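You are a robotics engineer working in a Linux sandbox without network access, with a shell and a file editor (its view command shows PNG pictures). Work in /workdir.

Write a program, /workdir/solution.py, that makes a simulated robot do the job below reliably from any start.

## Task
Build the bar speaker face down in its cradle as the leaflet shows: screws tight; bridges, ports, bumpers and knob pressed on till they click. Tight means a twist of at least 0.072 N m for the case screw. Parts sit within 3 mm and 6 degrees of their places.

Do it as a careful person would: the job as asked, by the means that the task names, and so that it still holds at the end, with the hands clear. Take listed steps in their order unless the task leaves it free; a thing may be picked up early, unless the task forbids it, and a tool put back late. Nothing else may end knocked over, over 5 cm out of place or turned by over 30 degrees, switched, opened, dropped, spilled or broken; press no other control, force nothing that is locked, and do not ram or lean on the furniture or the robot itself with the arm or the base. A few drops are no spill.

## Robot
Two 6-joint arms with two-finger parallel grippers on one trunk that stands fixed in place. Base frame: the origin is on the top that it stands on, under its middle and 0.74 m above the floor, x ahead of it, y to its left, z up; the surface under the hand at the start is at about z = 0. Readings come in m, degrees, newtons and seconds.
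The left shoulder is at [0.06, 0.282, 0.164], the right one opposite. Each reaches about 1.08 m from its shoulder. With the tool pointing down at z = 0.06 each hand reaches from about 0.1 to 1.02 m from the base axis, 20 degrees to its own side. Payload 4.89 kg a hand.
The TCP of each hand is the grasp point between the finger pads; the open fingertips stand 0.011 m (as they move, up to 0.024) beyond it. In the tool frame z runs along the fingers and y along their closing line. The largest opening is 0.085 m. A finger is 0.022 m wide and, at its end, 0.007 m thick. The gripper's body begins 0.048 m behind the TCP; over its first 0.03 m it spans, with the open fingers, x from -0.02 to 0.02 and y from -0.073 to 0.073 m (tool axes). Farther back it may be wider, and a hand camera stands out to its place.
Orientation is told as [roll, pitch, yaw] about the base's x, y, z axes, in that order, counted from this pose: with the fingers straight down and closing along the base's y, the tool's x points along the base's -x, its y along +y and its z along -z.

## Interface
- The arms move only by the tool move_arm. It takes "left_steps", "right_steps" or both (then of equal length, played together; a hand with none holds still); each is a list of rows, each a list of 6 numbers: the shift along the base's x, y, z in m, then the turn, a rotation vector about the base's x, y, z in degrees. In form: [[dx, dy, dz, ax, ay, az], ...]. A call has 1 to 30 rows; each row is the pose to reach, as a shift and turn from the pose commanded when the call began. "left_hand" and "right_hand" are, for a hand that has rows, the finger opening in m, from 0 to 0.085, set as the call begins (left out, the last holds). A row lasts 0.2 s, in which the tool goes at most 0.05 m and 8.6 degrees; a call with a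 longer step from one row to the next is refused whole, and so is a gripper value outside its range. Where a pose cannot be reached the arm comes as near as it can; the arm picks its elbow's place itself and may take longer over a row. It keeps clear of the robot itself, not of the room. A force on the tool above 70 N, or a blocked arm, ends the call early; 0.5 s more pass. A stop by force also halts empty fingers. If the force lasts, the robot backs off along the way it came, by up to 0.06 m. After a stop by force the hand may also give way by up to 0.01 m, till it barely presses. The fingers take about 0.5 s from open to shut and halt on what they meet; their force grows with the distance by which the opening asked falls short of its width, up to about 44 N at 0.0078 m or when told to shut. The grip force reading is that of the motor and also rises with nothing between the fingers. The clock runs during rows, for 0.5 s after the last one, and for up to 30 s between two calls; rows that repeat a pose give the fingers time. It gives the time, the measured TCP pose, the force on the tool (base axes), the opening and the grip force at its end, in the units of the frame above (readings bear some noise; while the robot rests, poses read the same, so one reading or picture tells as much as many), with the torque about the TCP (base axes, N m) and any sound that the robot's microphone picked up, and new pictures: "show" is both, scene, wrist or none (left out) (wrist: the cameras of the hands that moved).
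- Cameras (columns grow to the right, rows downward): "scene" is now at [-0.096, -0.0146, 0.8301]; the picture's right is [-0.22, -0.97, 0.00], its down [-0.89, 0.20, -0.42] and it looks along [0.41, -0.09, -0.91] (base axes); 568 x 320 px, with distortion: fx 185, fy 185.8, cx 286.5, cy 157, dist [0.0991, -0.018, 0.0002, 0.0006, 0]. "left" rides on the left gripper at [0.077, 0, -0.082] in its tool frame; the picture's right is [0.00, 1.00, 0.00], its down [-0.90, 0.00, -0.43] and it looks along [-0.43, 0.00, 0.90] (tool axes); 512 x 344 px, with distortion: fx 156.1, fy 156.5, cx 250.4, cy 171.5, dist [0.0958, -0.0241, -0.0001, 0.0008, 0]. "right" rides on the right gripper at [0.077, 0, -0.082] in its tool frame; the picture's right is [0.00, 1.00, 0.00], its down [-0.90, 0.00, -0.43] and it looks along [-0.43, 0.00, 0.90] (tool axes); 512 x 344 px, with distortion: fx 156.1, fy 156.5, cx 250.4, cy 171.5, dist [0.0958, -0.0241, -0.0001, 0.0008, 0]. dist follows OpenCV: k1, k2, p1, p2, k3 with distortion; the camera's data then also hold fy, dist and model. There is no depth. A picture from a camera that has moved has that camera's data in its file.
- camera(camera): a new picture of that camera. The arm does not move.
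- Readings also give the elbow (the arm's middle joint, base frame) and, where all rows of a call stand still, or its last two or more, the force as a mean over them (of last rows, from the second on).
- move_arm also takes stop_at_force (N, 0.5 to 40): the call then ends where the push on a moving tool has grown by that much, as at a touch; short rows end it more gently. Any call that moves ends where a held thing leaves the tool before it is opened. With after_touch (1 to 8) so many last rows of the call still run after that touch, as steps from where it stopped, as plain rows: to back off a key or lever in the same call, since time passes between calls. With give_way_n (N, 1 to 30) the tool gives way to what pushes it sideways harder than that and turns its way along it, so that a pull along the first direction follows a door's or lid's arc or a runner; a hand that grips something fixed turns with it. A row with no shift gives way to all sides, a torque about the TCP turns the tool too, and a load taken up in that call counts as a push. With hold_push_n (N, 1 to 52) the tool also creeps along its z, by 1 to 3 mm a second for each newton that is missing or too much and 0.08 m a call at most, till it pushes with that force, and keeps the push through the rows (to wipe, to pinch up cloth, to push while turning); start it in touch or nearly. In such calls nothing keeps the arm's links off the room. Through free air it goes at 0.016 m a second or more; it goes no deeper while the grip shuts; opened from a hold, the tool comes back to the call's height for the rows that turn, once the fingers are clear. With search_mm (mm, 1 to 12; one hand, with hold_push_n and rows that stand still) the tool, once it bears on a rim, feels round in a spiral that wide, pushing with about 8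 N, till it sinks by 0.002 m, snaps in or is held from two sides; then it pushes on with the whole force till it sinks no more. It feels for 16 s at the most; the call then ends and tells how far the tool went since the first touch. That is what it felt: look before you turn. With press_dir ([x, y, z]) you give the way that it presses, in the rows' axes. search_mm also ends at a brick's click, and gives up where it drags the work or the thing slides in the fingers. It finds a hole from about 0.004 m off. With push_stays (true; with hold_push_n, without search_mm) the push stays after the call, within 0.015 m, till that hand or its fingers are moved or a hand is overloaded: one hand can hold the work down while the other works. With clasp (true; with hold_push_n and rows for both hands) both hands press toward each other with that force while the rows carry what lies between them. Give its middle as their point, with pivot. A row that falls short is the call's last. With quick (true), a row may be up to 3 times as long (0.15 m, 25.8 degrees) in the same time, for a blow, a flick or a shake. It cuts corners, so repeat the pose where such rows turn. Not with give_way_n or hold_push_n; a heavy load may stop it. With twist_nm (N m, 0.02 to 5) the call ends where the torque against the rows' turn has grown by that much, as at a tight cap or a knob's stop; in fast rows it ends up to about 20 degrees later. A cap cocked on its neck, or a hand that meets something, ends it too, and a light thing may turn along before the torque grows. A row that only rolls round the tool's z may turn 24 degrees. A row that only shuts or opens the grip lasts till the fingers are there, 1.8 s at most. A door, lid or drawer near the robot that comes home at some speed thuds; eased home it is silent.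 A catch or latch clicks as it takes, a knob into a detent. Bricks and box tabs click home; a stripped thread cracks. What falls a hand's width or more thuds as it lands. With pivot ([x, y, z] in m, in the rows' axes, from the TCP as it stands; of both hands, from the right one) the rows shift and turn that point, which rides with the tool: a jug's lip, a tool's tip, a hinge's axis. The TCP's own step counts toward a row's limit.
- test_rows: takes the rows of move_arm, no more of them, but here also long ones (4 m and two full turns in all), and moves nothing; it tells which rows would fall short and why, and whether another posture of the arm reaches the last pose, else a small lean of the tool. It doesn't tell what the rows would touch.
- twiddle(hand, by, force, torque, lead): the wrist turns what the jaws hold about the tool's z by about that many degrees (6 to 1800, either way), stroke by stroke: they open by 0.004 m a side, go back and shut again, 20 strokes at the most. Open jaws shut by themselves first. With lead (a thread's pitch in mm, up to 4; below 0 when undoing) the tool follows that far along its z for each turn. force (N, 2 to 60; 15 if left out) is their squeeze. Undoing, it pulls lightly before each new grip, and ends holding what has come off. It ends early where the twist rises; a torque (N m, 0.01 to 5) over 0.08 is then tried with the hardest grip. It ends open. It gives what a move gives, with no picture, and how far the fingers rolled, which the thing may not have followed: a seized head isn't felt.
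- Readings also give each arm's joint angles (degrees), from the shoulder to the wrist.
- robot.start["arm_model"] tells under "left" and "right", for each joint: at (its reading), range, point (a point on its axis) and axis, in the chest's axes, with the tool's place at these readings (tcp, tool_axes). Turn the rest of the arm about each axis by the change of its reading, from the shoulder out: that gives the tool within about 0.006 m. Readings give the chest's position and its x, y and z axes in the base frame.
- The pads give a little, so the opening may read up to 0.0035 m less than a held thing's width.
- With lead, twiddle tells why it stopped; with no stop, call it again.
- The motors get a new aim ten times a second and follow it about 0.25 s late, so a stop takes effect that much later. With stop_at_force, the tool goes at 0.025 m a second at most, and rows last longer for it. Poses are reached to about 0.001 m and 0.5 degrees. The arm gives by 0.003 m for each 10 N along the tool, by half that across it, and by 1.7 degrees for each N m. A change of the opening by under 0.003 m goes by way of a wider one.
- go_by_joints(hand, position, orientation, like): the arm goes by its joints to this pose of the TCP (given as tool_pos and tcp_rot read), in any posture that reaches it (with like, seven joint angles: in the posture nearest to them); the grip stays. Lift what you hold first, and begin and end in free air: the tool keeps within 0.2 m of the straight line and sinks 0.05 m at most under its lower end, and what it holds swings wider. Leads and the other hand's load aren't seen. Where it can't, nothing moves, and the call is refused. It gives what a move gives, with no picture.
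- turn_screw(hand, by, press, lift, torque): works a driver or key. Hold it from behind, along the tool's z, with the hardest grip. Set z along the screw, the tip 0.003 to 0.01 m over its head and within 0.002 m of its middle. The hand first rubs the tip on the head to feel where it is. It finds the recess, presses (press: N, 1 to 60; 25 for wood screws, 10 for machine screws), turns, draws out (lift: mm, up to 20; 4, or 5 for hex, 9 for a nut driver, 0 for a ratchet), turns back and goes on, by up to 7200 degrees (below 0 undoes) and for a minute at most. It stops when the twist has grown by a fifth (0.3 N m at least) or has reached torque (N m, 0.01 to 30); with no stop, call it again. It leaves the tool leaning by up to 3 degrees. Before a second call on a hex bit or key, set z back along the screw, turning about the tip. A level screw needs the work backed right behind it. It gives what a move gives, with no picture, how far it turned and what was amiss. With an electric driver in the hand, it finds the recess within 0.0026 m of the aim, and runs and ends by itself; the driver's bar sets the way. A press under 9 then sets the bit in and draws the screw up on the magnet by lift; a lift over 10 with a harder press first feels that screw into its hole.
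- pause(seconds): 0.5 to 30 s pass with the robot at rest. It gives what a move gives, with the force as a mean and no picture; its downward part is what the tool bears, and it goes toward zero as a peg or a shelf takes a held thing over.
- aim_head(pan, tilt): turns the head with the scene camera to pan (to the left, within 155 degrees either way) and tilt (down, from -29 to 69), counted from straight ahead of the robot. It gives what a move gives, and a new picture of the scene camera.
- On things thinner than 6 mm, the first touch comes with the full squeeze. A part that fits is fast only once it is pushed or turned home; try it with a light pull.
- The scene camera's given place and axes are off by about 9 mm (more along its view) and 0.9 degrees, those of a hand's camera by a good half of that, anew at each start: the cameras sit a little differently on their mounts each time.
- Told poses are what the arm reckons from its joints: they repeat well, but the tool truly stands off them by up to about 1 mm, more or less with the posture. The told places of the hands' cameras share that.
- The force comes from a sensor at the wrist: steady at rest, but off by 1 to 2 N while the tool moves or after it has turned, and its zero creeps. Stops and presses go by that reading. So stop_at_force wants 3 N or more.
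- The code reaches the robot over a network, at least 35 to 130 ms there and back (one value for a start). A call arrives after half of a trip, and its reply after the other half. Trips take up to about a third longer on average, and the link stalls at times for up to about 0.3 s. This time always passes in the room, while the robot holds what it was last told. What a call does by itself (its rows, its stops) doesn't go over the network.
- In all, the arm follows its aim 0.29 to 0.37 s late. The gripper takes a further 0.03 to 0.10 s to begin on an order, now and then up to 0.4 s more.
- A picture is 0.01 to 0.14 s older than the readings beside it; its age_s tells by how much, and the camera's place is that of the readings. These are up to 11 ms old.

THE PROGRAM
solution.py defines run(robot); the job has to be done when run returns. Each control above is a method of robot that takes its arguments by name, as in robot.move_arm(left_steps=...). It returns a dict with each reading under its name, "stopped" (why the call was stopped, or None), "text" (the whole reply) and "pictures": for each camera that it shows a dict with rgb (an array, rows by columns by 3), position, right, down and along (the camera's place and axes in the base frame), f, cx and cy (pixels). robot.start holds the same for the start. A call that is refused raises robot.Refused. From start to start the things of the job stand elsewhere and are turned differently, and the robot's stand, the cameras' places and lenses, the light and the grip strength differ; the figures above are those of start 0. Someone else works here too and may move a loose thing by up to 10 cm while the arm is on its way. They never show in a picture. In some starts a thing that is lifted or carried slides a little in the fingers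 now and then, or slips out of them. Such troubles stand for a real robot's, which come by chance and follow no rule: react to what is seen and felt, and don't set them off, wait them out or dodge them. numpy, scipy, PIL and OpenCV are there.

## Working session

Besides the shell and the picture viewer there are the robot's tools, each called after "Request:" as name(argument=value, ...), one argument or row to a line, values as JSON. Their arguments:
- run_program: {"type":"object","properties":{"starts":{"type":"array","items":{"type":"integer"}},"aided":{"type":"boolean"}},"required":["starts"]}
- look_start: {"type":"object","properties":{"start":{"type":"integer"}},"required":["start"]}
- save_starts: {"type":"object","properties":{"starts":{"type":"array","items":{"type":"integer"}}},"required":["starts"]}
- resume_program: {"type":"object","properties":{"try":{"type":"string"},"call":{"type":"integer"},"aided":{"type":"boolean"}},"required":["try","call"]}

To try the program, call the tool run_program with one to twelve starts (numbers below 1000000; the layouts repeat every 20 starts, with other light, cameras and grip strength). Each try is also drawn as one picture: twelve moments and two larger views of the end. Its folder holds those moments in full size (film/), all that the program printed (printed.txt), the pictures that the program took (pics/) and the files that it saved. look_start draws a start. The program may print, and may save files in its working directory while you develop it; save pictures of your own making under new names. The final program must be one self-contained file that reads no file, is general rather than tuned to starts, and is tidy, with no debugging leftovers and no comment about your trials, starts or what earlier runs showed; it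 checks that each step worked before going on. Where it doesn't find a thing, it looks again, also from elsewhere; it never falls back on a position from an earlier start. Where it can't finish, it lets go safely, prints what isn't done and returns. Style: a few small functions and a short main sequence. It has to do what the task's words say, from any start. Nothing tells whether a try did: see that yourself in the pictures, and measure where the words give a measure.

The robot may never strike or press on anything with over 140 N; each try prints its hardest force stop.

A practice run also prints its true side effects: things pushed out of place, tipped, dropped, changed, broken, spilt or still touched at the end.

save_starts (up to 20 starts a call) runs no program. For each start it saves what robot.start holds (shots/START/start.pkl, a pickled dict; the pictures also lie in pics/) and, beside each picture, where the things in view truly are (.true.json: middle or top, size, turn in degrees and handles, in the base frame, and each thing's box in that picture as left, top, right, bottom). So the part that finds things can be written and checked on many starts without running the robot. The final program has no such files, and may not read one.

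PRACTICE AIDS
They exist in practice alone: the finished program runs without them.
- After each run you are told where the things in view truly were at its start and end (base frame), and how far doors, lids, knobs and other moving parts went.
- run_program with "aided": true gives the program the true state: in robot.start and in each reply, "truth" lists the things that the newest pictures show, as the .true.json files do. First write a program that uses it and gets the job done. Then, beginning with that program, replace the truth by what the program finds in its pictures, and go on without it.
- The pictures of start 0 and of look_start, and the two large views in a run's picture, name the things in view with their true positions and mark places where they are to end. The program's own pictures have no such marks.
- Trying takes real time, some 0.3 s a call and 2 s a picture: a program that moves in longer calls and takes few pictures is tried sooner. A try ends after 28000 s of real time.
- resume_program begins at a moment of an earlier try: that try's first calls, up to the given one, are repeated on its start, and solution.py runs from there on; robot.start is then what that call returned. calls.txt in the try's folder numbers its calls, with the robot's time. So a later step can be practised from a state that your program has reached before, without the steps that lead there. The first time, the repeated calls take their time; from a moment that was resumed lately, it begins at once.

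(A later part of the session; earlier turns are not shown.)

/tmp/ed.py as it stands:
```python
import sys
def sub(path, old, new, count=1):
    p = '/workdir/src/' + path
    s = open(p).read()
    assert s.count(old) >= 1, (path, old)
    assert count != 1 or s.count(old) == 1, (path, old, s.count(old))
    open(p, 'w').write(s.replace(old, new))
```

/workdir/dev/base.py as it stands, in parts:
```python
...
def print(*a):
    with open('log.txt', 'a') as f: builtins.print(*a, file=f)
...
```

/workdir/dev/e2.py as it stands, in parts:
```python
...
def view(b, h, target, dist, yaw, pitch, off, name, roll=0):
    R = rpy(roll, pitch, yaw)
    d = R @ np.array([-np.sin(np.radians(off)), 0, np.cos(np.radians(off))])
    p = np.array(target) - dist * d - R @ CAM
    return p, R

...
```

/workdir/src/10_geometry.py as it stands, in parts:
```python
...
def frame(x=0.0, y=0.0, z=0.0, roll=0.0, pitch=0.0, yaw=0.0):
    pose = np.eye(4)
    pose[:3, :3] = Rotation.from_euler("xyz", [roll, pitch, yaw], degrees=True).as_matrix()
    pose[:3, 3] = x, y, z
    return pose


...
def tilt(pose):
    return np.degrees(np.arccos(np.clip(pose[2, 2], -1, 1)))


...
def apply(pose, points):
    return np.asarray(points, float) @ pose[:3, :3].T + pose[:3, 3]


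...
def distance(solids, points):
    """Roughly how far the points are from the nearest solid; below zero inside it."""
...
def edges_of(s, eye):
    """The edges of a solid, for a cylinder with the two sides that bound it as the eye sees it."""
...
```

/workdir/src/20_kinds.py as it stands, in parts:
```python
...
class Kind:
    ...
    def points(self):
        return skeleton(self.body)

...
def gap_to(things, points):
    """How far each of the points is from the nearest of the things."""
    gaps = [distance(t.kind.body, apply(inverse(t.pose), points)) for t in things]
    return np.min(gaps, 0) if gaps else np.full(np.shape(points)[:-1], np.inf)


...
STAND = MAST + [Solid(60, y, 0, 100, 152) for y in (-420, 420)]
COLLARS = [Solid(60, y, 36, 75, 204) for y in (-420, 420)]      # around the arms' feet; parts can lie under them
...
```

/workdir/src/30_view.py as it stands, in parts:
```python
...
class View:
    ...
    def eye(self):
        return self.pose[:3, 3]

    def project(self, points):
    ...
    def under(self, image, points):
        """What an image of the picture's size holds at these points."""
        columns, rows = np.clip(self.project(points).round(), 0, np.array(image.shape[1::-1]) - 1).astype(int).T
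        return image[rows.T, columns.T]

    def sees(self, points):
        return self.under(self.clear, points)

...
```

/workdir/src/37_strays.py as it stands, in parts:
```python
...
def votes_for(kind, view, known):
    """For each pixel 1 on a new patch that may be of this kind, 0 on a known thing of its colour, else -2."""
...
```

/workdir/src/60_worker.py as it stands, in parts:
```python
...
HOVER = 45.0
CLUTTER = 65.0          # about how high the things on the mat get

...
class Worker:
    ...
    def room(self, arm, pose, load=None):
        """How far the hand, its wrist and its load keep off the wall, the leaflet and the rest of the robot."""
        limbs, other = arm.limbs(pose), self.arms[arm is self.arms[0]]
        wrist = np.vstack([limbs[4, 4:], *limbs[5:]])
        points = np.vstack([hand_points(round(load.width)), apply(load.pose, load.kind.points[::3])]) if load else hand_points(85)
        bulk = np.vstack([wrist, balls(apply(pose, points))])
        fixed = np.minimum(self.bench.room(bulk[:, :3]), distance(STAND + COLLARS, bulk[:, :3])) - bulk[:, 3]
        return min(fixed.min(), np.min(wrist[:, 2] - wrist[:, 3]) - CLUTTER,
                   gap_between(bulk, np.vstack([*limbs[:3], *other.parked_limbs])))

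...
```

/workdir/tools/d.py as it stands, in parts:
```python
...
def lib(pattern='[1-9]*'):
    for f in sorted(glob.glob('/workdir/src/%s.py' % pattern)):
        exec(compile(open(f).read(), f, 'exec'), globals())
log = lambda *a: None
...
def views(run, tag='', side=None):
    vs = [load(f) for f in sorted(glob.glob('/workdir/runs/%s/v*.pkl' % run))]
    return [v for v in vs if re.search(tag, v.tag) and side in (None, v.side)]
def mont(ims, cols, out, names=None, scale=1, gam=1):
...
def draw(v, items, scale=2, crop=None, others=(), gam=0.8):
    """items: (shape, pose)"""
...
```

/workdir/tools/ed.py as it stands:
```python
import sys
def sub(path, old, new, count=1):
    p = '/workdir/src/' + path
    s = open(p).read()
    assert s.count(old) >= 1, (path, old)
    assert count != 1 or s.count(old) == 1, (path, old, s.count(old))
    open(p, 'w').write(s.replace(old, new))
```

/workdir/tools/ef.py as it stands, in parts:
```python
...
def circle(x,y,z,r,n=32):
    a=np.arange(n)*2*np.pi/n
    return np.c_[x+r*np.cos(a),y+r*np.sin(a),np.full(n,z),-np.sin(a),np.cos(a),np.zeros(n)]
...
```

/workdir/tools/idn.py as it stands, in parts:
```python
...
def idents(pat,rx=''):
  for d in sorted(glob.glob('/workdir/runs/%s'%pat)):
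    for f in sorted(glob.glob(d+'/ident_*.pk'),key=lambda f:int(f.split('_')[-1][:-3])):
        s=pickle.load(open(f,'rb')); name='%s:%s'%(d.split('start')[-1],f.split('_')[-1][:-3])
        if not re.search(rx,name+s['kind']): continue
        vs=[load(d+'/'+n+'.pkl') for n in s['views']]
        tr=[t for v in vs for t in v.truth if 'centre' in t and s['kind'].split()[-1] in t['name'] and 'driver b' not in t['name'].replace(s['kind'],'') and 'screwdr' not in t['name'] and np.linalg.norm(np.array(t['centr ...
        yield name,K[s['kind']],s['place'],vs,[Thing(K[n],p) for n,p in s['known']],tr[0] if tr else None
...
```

```bash
cd /workdir && grep -l "left the tool" runs/0*/calls.log | while read f; do grep "left the tool" $f | sed "s#^#$(echo $f | cut -d/ -f2) #"; done | sed -E 's/_start/ /; s/\|\[.*stopped in/ /; s/\(.*//' | cut -c1-130; cd tools; python - <<'EOF'
from d import *
vs = views('034_start151'); p = np.array([296., -174, 20])
vs = sorted([v for v in vs if v.sees(p)], key=lambda v: np.linalg.norm(v.eye - p))
keep = []
for v in vs:
    if all(np.linalg.norm(v.eye - k.eye) > 30 for k in keep): keep.append(v)
mont([draw(v, [], 4, (p, 26)) for v in keep[:15]], 5, 'a', ['%s %d' % (v.name, np.linalg.norm(v.eye - p)) for v in keep[:15]])
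EOF
```

```text
011 0 214 281.9 r  travel<carry {'steps': 30} [0.3318,-0.1904,0.1246]  row 30 
011 3 187 459.4 l  travel<use {'steps': 10} [0.2807,0.2214,0.1383]  row 4 
011 4 155 217.0 l  travel<carry {'steps': 17} [0.2142,0.5814,0.0544]  row 3 
012 0 390 553.1 l  travel<carry {'steps': 29} [0.336,0.3495,0.1257]  row 17 
012 0 464 638.2 r  travel<carry {'steps': 17} [0.3807,-0.1781,0.1243]  row 10 
014 7 149 219.9 r  travel<carry {'steps': 9} [0.3026,0.3113,0.1254]  row 7 
014 7 174 256.8 l  travel<carry {'steps': 15} [0.2942,0.5041,0.0536]  row 3 
014 7 195 279.7 l  travel<carry {'steps': 13} [0.3518,0.3877,0.1258]  row 8 
016 7 6 217.0 r  run<<module> {'steps': 6} [0.3173,0.4016,0.1224]  row 6 
016 7 89 319.1 r  run<<module> {'steps': 6} [0.3221,0.4031,0.1212]  row 6 
016 7 131 370.8 r  run<<module> {'steps': 7} [0.3259,0.3825,0.122]  row 6 
018 0 523 847.7 r  tighten<insist {'steps': 15, 'hand': 0.0} [0.2575,0.0786,0.0865]  row 10 
018 0 537 885.0 r  tighten<insist {'steps': 15, 'hand': 0.0} [0.2581,0.0785,0.0867]  row 7 
018 13 407 631.8 r  tighten<insist {'steps': 15, 'hand': 0.0} [0.2567,0.1292,0.0856]  row 6 
018 13 417 650.1 r  tighten<insist {'steps': 15, 'hand': 0.0} [0.2572,0.1294,0.0856]  row 5 
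020 13 459 695.3 r  run<<module> {'steps': 16, 'hand': 0.0} [0.2576,0.1305,0.0857]  row 8 
021 0 424 668.9 l  travel<carry {'steps': 17} [0.3999,0.2285,0.0726]  row 17 
025 103 183 257.8 l  travel<carry {'steps': 16} [0.1547,0.1712,0.1257]  row 9 
025 104 161 227.3 l  travel<carry {'steps': 15} [0.3234,0.1938,0.1251]  row 13 
025 107 183 260.7 l  travel<carry {'steps': 15} [0.38,0.1564,0.1247]  row 8 
025 107 226 312.9 l  travel<carry {'steps': 9} [0.2699,0.2243,0.1258]  row 9 
025 107 393 544.6 l  travel<carry {'steps': 21} [0.3573,0.3393,0.1243]  row 15 
025 109 145 199.8 l  travel<carry {'steps': 18} [0.3191,0.2538,0.1246]  row 12 
025 109 765 1330.7 l  travel<carry {'steps': 13} [0.3374,0.0479,0.1286]  row 10 
025 109 1059 1585.2 l  travel<carry {'steps': 15} [0.3838,0.3509,0.1276]  row 7 
025 109 1080 1605.8 l  travel<carry {'steps': 16} [0.3677,0.3414,0.1273]  row 8 
026 112 296 406.6 l  rise<run {'steps': 3} [0.1857,0.3536,0.1253]  row 3 
027 115 124 171.4 l  travel<carry {'steps': 9} [0.2449,-0.0291,0.0893]  row 9 
030 137 125 166.8 l  feel_down<lower {'steps': 2, 'stop_at_force': 6} [0.2898,0.0252,0.0825]  row 1 
030 139 243 349.9 l  travel<carry {'steps': 14} [0.3584,0.0478,0.1247]  row 9 
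034 150 363 543.6 l  grip<pick_up {'steps': 2, 'hand': 0.0495} [0.2907,0.133,0.0489]  row 2 
034 158 118 166.7 l  travel<carry {'steps': 9} [0.2896,-0.0748,0.0861]  row 9 
034 158 212 290.8 r  travel<carry {'steps': 16} [0.1939,0.0342,0.1248]  row 10 
034 159 1097 1530.7 r  travel<carry {'steps': 8} [0.2805,0.1309,0.1216]  row 8 
034 159 1178 1661.8 l  travel<carry {'steps': 10} [0.3794,0.0877,0.1246]  row 8 
034 159 2119 3075.7 r  travel<carry {'steps': 15} [0.304,-0.0424,0.1261]  row 6 
036 151 257 347.0 l  travel<carry {'steps': 29} [0.2894,0.021,0.1253]  row 14 
036 151 313 425.4 l  travel<carry {'steps': 29} [0.4394,0.3092,0.1249]  row 7 
036 151 371 511.5 l  travel<carry {'steps': 11} [0.4578,0.3639,0.1248]  row 8 
```

View /workdir/v/a.png

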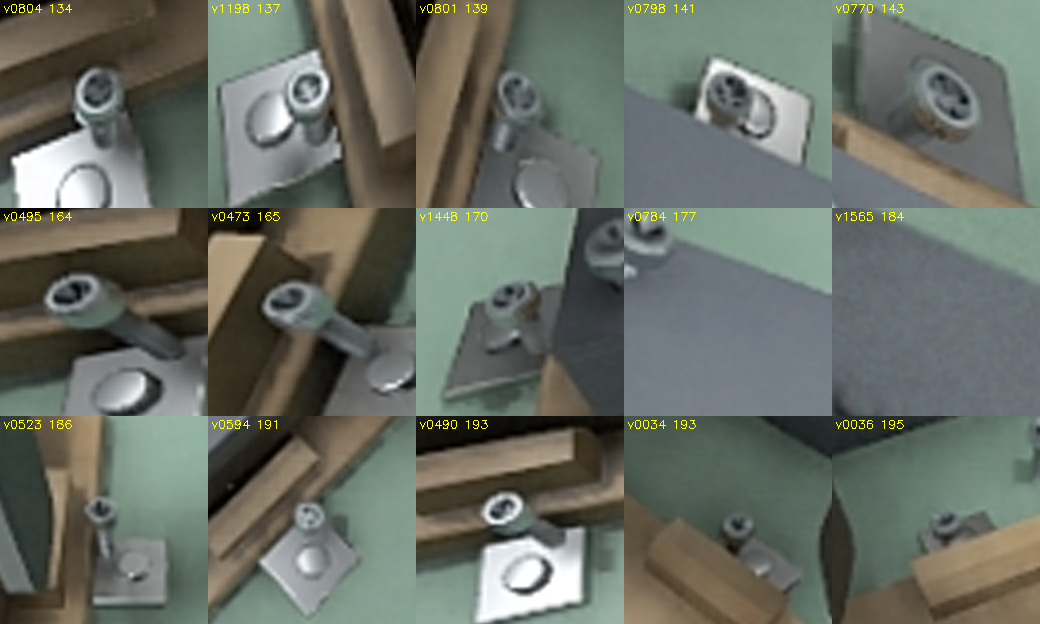

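```bash
cd /workdir && cat tools/t3.py tools/idn.py; grep -B1 "identify screw" runs/034_start151/log.txt | grep -v '^--' | grep -v survey | cut -c1-170 | head -24
```

```text
from idn import *
for name,kind,place,vs,known,t in idents(*sys.argv[1:3]):
    if not vs: print(name,'no views'); continue
    t0=time.time(); ss,spots=best(kind,place,vs,known); s=ss[0]
    r=[x for x in ss if x.pose[:3,2]@s.pose[:3,2]<0.7][:1]
    if t: print('\n',name,kind.name,t['tilt'],'%.2f t%.0f'%(s.score,tilt(s.pose)),(apply(s.pose,(0,0,kind.points[:,2].max()/2))-np.array(t['centre'])*1000).round(1),['%.2f'%x.score for x in r],'%.0fs'%(time.time()-t0),end=' ')
    else: print('| F',name,kind.name[:4],'%.2f'%s.score,end=' ')
"""the identify cases"""
from d import *
K={k.name:k for k in [CRADLE,LEAFLET,SCREW]+HALVES+SMALL_PARTS}
def idents(pat,rx=''):
  for d in sorted(glob.glob('/workdir/runs/%s'%pat)):
    for f in sorted(glob.glob(d+'/ident_*.pk'),key=lambda f:int(f.split('_')[-1][:-3])):
        s=pickle.load(open(f,'rb')); name='%s:%s'%(d.split('start')[-1],f.split('_')[-1][:-3])
        if not re.search(rx,name+s['kind']): continue
        vs=[load(d+'/'+n+'.pkl') for n in s['views']]
        tr=[t for v in vs for t in v.truth if 'centre' in t and s['kind'].split()[-1] in t['name'] and 'driver b' not in t['name'].replace(s['kind'],'') and 'screwdr' not in t['name'] and np.linalg.norm(np.array(t['centre'])*1000-s['place'])<32]
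        yield name,K[s['kind']],s['place'],vs,[Thing(K[n],p) for n,p in s['known']],tr[0] if tr else None
def best(kind,place,vs,known):
    cells=np.linalg.norm((BENCH-place)[...,:2],axis=-1)<kind.size/2+20
    spots=[place,*odd_places(kind,vs,known,cells,1)]
    return sorted((s for spot in spots for s in sightings_at(spot,kind,vs,known)),key=lambda s:-s.score),spots
if __name__=='__main__':
    ims=[];lab=[]
    for name,kind,place,vs,known,t in idents(*sys.argv[1:3]):
        ss,spots=best(kind,place,vs,known); s=ss[0]
        for v in (vs*4)[:4]: ims.append(draw(v,[(kind,s.pose)],4,(apply(s.pose,kind.points.mean(0)),22))); lab.append('%s %.2f'%(name,s.score))
    mont(ims,8,'a',lab)
[581 870s] TRUE [('case screw', array([130., -86.,  10.]), 0)]
[581 870s] identify screw [131. -86.  18.] 4 score 1.18 [130.2 -86.1  18. ] tilt 0
[620 923s] identify screw [ 415. -171.   18.] 4 score 0.00 [ 410.5 -171.9    4.8] tilt 81
[639 949s] identify screw [162. 418.  18.] 5 score 0.11 [158.9 414.7   4.8] tilt 81
[710 1044s] identify screw [172. 540.  21.] 5 score 0.51 [153.3 547.9   4.8] tilt 81
[725 1063s] identify screw [156. 552.   6.] 5 score 0.60 [153.8 548.2   4.8] tilt 81
[740 1082s] identify screw [172. 560.   4.] 5 score 0.58 [170.  542.7   4.8] tilt 81
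[776 1132s] TRUE [('case screw', array([ 325., -140.,   57.]), 0)]
[776 1132s] identify screw [ 340. -164.   57.] 4 score 0.37 [ 336.6 -155.1    4.8] tilt 81
[790 1152s] identify screw [ 344. -112.   36.] 4 score 0.36 [ 346.9 -120.    31. ] tilt 81
[804 1172s] TRUE [('case screw', array([ 296., -174.,   14.]), 0)]
[804 1172s] identify screw [ 295. -168.   21.] 4 score 0.63 [ 300.3 -165.9    4.8] tilt 81
[818 1195s] identify screw [ 308. -380.   18.] 4 score 0.21 [ 303.4 -387.     4.8] tilt 81
[855 1247s] TRUE [('ribbed knob', array([165., 549.,   8.]), 0)]
[855 1247s] identify screw [176. 552.  21.] 5 score 0.61 [168.6 555.6   4.8] tilt 81
[870 1262s] TRUE [('ribbed knob', array([165., 549.,   8.]), 0)]
[870 1262s] identify screw [156. 548.   6.] 5 score 0.66 [152.8 548.7   4.8] tilt 81
[909 1308s] TRUE [('ribbed knob', array([165., 549.,   8.]), 0)]
[909 1308s] identify screw [172. 540.  18.] 5 score 0.54 [172.4 541.5   4.8] tilt 81
[924 1327s] TRUE [('ribbed knob', array([165., 549.,   8.]), 0)]
[924 1327s] identify screw [156. 552.   6.] 5 score 0.60 [155.1 543.9   4.8] tilt 81
[933 1340s] TRUE [('ribbed knob', array([165., 549.,   8.]), 0)]
[933 1340s] identify screw [168. 564.   6.] 3 score 0.64 [157.4 548.9   4.8] tilt 81
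[998 1430s] identify screw [176. 552.  21.] 5 score 0.62 [158.4 541.7   4.8] tilt 81
```

```bash
cd /workdir && for s in 158 159 150 140; do echo "## $s"; grep -E "LOST|identify|TRUE|GAVE" runs/034_start$s/log.txt | sed -E 's/ [0-9]+s\]//; s/array//g; s/ +/ /g' | awk '/LOST (mesh|sound)/{c=7} c>0{print; c--}' | cut -c1-150; done
```

```text
## 158
[212 LOST mesh disc [109.12 237.47] [193.9 34.2 124.8] 49.0
[237 TRUE [('steel mesh disc', ([261., 6., 34.]), 158)]
[237 identify mesh disc [248. 12. 33.] 4 score 0.55 [253.4 10.9 3. ] tilt 0
[263 TRUE [('steel mesh disc', ([261., 6., 34.]), 158)]
[263 identify mesh disc [241. 23. 45.] 4 score 0.49 [241.2 5. 3. ] tilt 0
[299 TRUE [('steel mesh disc', ([261., 6., 34.]), 158)]
[299 identify mesh disc [245. 0. 47.] 4 score 0.54 [239.7 10.8 3. ] tilt 0
[1265 LOST sound board [409.92 251.6 ] [373.49 142.71 123.9 ] 12.9
[1290 TRUE [('sound board', ([413., 199., 24.]), 0)]
[1290 identify sound board [412. 200. 1.] 4 score 1.06 [413. 200.2 0.8] tilt 0
[1353 NOTE GAVE UP the sound board did not go in [(289, -118, 86, 3)]
[1373 LOST cell pack [388.98 390.29] [336.79 160.91 125.4 ] 30.4
[1398 TRUE [('blue cell pack', ([343., 209., 10.]), 0)]
[1398 identify cell pack [340. 211. 15.] 4 score 1.17 [342.7 210.7 9.5] tilt 0
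## 159
[179 LOST mesh disc [423.71 180.49] [290.64 -90.65 125.1 ] 49.2
[204 TRUE [('steel mesh disc', ([318., -39., 33.]), 24)]
[204 identify mesh disc [323. -43. 37.] 4 score 0.44 [322.9 -41.9 29.6] tilt 9
[216 identify mesh disc [ 255. -170. 10.] 4 score 0.10 [ 252.8 -170.4 3. ] tilt 0
[240 identify mesh disc [268. 212. 6.] 4 score 0.08 [268.2 208.4 3. ] tilt 0
[252 TRUE [('steel mesh disc', ([318., -39., 33.]), 24)]
[252 identify mesh disc [336. -27. 40.] 4 score 0.39 [337.5 -43. 3. ] tilt 0
[1464 LOST sound board [153.15 282.15] [285.2 14.3 125.1] 13.2
[1489 identify sound board [288. 48. 22.] 4 score 0.62 [297.1 18.7 0.8] tilt 0
[1501 identify sound board [252. 18. 42.] 4 score 0.73 [261.5 6. 0.8] tilt 0
[1513 TRUE [('front housing', ([291., 20., 34.]), 0), ('sound board', ([284., 25., 54.]), 20)]
[1513 identify sound board [288. 11. 30.] 4 score 0.54 [270.8 26. 0.8] tilt 0
[1537 identify sound board [288. 48. 22.] 4 score 0.62 [297.1 18.7 0.8] tilt 0
[1549 identify sound board [255. 28. 41.] 4 score 0.69 [258.2 6.6 0.8] tilt 0
## 150
[185 LOST mesh disc [423.96 131.63] [288.75 132.95 125.2 ] 49.9
[210 TRUE [('steel mesh disc', ([293., 134., 25.]), 20)]
[210 identify mesh disc [296. 136. 29.] 4 score 0.70 [294.2 134.3 24.7] tilt 14
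[222 identify mesh disc [224. 60. 6.] 4 score 0.21 [240.5 97.8 64.7] tilt 6
[246 TRUE [('steel mesh disc', ([293., 134., 25.]), 20)]
[246 identify mesh disc [297. 133. 29.] 4 score 0.64 [296. 133.6 24.9] tilt 5
[259 identify mesh disc [224. 184. 4.] 4 score 0.04 [223.9 181.8 3. ] tilt 0
[291 LOST mesh disc [210.56 285.87] [289.3 132.8 48.7] 49.9
[316 TRUE [('steel mesh disc', ([291., 132., 24.]), 0), ('steel mesh disc', ([291., 133., 18.]), 0)]
[316 identify mesh disc [288. 135. 30.] 4 score 0.97 [291.1 132.5 24.8] tilt 0
[350 TRUE [('steel mesh disc', ([291., 133., 24.]), 0), ('steel mesh disc', ([291., 133., 18.]), 0)]
[350 identify mesh disc [289. 133. 30.] 4 score 1.02 [290.1 133.7 25. ] tilt 0
[390 TRUE [('steel mesh disc', ([289., 133., 24.]), 0), ('steel mesh disc', ([289., 134., 18.]), 0)]
[390 identify mesh disc [288. 132. 29.] 4 score 0.90 [288.6 133.4 24.8] tilt 1
## 140
[224 LOST mesh disc [399.8 228.33] [356.33 59.59 124.5 ] 49.2
[249 TRUE [('steel mesh disc', ([375., 141., 15.]), 0), ('rubber bumper', ([381., 138., 6.]), 0)]
[249 identify mesh disc [381. 143. 3.] 4 score 1.21 [375.9 141.1 12.3] tilt 2
[334 LOST bridge [288.19 344.21] [289.6 148.5 124.5] 8.4
[363 TRUE [('driver bridge', ([289., 223., 4.]), 0)]
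[363 identify bridge [289. 223. 4.] 4 score 1.06 [288.7 223.3 4. ] tilt 0
[404 LOST bridge [583.53 211.16] [290.63 -79.71 125.1 ] 8.7
[468 LOST sound board [350.98 447.99] [ 296.13 -105.31 124.6 ] 13.2
[493 TRUE [('front housing', ([290., -79., 34.]), 0), ('sound board', ([295., -87., 36.]), 98)]
[493 identify sound board [294. -67. 48.] 4 score 0.35 [293.6 -63.9 0.8] tilt 0
[572 identify sound board [304. -65. 63.] 4 score 0.51 [285.6 -65.8 0.8] tilt 0
[652 identify sound board [305. -65. 63.] 4 score 0.45 [309.4 -63.5 0.8] tilt 0
[664 identify sound board [268. -68. 62.] 4 score 0.38 [276.1 -67.5 0.8] tilt 0
[806 identify sound board [302. -65. 65.] 4 score 0.52 [278.9 -64.9 0.8] tilt 0
```

```bash
cd /workdir/tools && cat > t15.py <<'EOF'
from idn import *
ims=[];lab=[]
for name,kind,place,vs,known,t in idents(*sys.argv[1:3]):
    for v in (vs*4)[:4]: ims.append(draw(v,[],2,(place,62))); lab.append(name)
mont(ims,4,'a',lab)
EOF
python t15.py '034*' '^(158:237|159:204|150:210|159:1513|140:493)'
```

```text
(no output)
```

View /workdir/v/a.png

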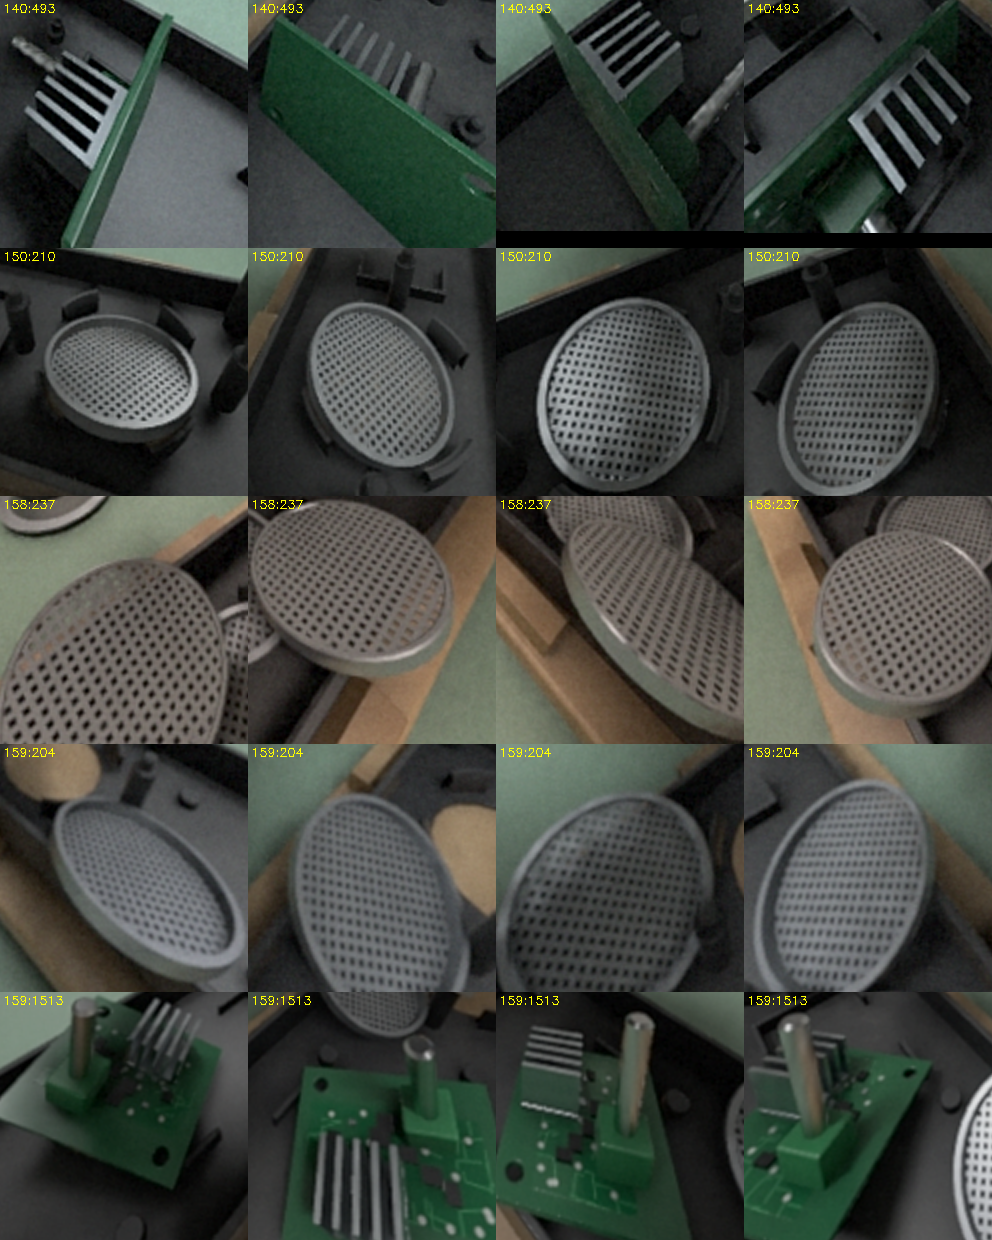

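```bash
cd /workdir/tools && python - <<'EOF'
from idn import *
ims=[];lab=[]
for pat, rx in [('034*151', '151:319'), ('036*', '151:(340|282)')]:
  for name,kind,place,vs,known,t in idents(pat, rx):
    for v in (vs*4)[:4]: ims.append(draw(v,[],3,(place,46))); lab.append(name + ' tilt %d' % t['tilt'])
mont(ims,4,'a',lab)
print(t)
EOF
```

```text
{'name': 'driver bridge', 'centre': [0.438, 0.352, 0.004], 'size': [0.094, 0.016, 0.008], 'yaw': 96.0, 'tilt': 180, 'foot_top_z': [0.0, 0.008]}
```

View /workdir/v/a.png

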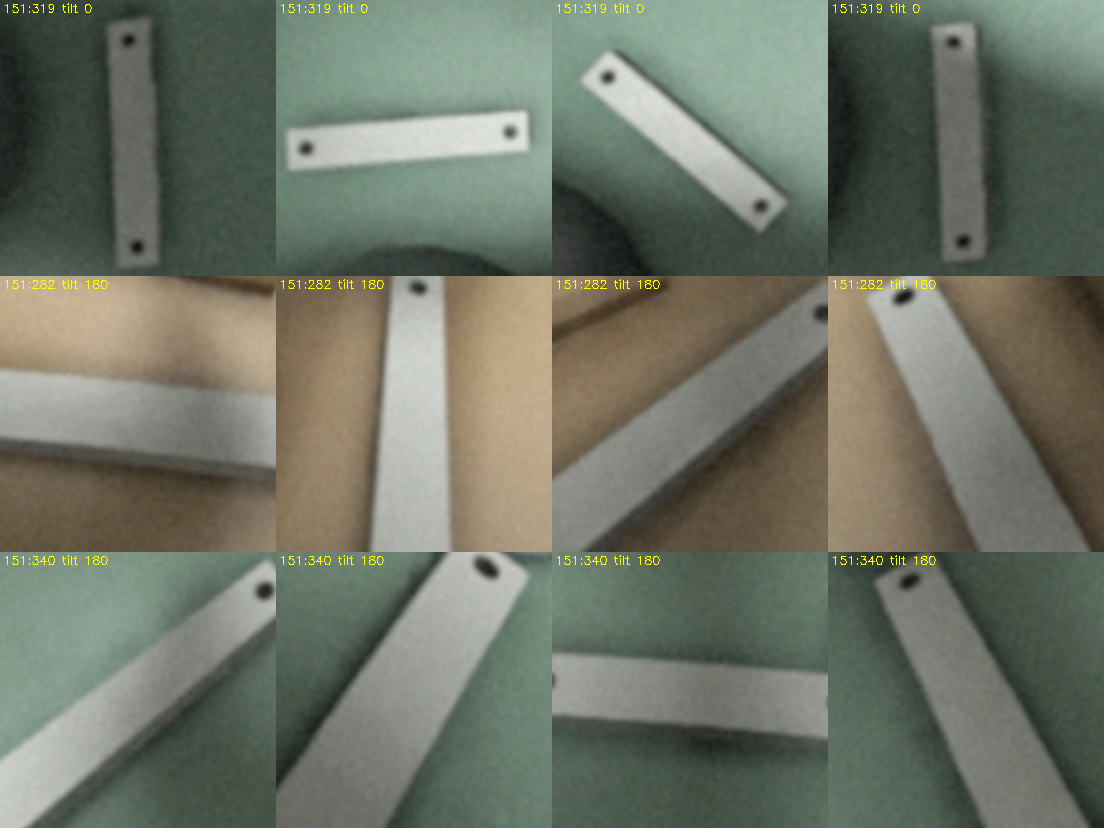

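```bash
cd /workdir && cat > tools/p.py <<'EOF'
from ed import sub
sub('60_worker.py', '''        fixed = np.minimum(self.bench.room(bulk[:, :3]), distance(STAND + COLLARS, bulk[:, :3])) - bulk[:, 3]
''', '''        fixed = np.minimum(self.bench.room(bulk[:, :3]) - MOTOR_CAPS * bulk[:, 3], distance(STAND + COLLARS, bulk[:, :3]) - bulk[:, 3])
''')
sub('60_worker.py', '''CLUTTER = 65.0 ''', '''MOTOR_CAPS = 1.55       # how far they stand out of the wrist, in radii of its links
CLUTTER = 65.0 ''')
EOF
cd tools && python p.py; cat > t16.py <<'EOF'
from idn import *
import d
def grain(view, blur):
    down, right = np.gradient(cv2.GaussianBlur(np.log(view.rgb + 30), (0, 0), blur), axis=(0, 1))
    g = np.mean((right + 1j * down) ** 2, -1)
    return g / (abs(g) + FAINT ** 2)
FAINT = 0.02
def tippings(step):
    return [frame(pitch=tipped, yaw=yaw) for tipped in range(0, 181, step)
            for yaw in np.linspace(0, 360, int(360 / step * np.sin(np.radians(tipped))) + 1, endpoint=False)]
def edge_map(view, points, tangents, weight):
    pixels, *moved = (view.project(points + shift) @ (1, 1j) for shift in np.eye(4, 3, -1) / 10)
    along = np.tensordot(np.complex64(tangents), np.complex64(moved - pixels), 1) ** 2
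    return -(view.under(np.complex64(grain(view, 1.2) * weight), points.reshape(-1, 3)).reshape(pixels.shape) * along.conj()).real / (abs(along) + 1e-4)
def tumbled_poses(place, kind, views, votes, near, count=8):
    edges = np.vstack([e for s in kind.body for e in edges_of(s, np.array([1e4, 0, 0]))])
    edges = edges[::len(edges) // 100 + 1]
    middle = kind.points.mean(0)
    radius = np.linalg.norm(edges[:, :3] - middle, axis=1).max()
    step, play = max(0.9, radius / 17), 10
    reach = int(radius / step) + 1
    grid = place + step * np.moveaxis(np.indices([2 * (reach + play) + 1] * 3) - reach - play, 0, -1)
    tangents = np.array([t[:3, 2] for t in tippings(20) if t[2, 2] > 0])
    volume = sum(edge_map(view, grid, tangents, view.clear * (0.5 + 0.5 * cv2.dilate(np.uint8(v > 0), np.ones((7, 7))))) for view, v in zip(views, votes)) / len(views)
    gap = np.minimum(gap_to(near, grid), grid[..., 2])
    volume[:, gap < -step] = -0.5
    windows = np.lib.stride_tricks.sliding_window_view(np.float32(volume), [2 * play + 1] * 3, (1, 2, 3))
    found = []
    for tipping, spin in itertools.product(tippings(12), range(0, kind.period or 1, 12)):
        turn = tipping @ frame(yaw=spin)
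        cells = np.round(apply(turn, edges[:, :3] - middle) / step).astype(int) + reach
        scores = windows[(abs(apply(turn, edges[:, 3:]) @ tangents.T).argmax(1), *cells.T)].mean(0)
        shift = step * (np.array(np.unravel_index(scores.argmax(), scores.shape)) - play)
        found.append((scores.max(), frame(*place + shift) @ turn @ frame(*-middle)))
    found.sort(key=lambda f: -f[0]); best = []
    for s, p in found:
        if len(best) < count and all(abs(p - q)[:3, 2:].dot((1, 0.05)).max() > 0.35 for _, q in best): best.append((s, p))
    return best
def drawall(v, kind, pose, place, r):
    sc = 124 / r
    im = cv2.resize((255*(np.clip(v.rgb, 0, 255)/255)**0.8).astype(np.uint8), None, fx=sc, fy=sc, interpolation=cv2.INTER_CUBIC)
    for u in (v.project(apply(pose, kind.points)) + 0.5) * sc - 0.5: cv2.circle(im, tuple((u*16).round().astype(int)), 12, (255, 0, 0), -1, cv2.LINE_AA, 4)
    u = np.clip((v.project(place) * sc).round().astype(int), 0, [im.shape[1], im.shape[0]])
    return np.ascontiguousarray(np.pad(im, ((124, 124), (124, 124), (0, 0)))[u[1]:u[1]+248, u[0]:u[0]+248][::-1, ::-1])
if __name__ == '__main__':
  ims = []; lab = []
  for name,kind,place,vs,known,t in idents(*sys.argv[1:3]):
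    if not vs: continue
    t0 = time.time(); near = [x for x in known if gap_to([x], place) < kind.size + 30]
    best = tumbled_poses(place, kind, vs, [votes_for(kind, v, known) for v in vs], near)
    print(name, kind.name, t and (np.array(t['centre']) * 1000, t['tilt']), ['%.2f t%.0f %s' % (s, tilt(p), apply(p, (0, 0, kind.points[:, 2].max() / 2)).round()) for s, p in best[:4]], '%.0fs' % (time.time() - t0))
    for v in vs[:2]: ims.append(drawall(v, kind, best[0][1], place, max(25, kind.size * 1.1))); lab.append(name)
  mont(ims, 4, 'a', lab)
EOF
python t16.py '034*' '^(158:237|159:204|150:210|159:1513|140:493|151:804|159:1489|140:572)'
```

```text
140:493 sound board (array([295., -87.,  36.]), 98) ['0.15 t108 [303. -59.  58.]', '0.13 t108 [302. -71.  56.]', '0.12 t96 [298. -90.  35.]', '0.12 t108 [304. -86.  46.]'] 4s
140:572 sound board None ['0.15 t108 [303. -60.  57.]', '0.14 t108 [305. -70.  50.]', '0.14 t96 [313. -89.  38.]', '0.13 t108 [303. -72.  60.]'] 4s
150:210 mesh disc (array([293., 134.,  25.]), 20) ['0.52 t24 [292. 134.  26.]', '0.49 t156 [292. 134.  27.]', '0.39 t12 [292. 134.  27.]', '0.38 t12 [291. 134.  34.]'] 1s
151:804 screw (array([ 296., -174.,   14.]), 0) ['0.19 t144 [ 292. -176.   29.]', '0.17 t156 [ 297. -170.   28.]', '0.17 t144 [ 298. -177.   30.]', '0.17 t144 [ 293. -177.   29.]'] 1s
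158:237 mesh disc (array([261.,   6.,  34.]), 158) ['0.28 t24 [261.   7.  35.]', '0.25 t168 [261.   7.  36.]', '0.19 t12 [262.   8.  41.]', '0.19 t156 [261.   5.  35.]'] 1s
159:204 mesh disc (array([318., -39.,  33.]), 24) ['0.39 t156 [318. -40.  33.]', '0.36 t24 [318. -40.  35.]', '0.30 t144 [318. -40.  33.]', '0.30 t12 [320. -41.  32.]'] 1s
159:1489 sound board None ['0.14 t36 [284.  33.  52.]', '0.14 t132 [270.  15.  26.]', '0.13 t144 [283.  33.  24.]', '0.13 t36 [282.  15.  49.]'] 4s
159:1513 sound board (array([284.,  25.,  54.]), 20) ['0.15 t24 [285.  24.  52.]', '0.13 t12 [282.  24.  56.]', '0.12 t132 [281.  32.  39.]', '0.12 t36 [275.  37.  47.]'] 4s
```

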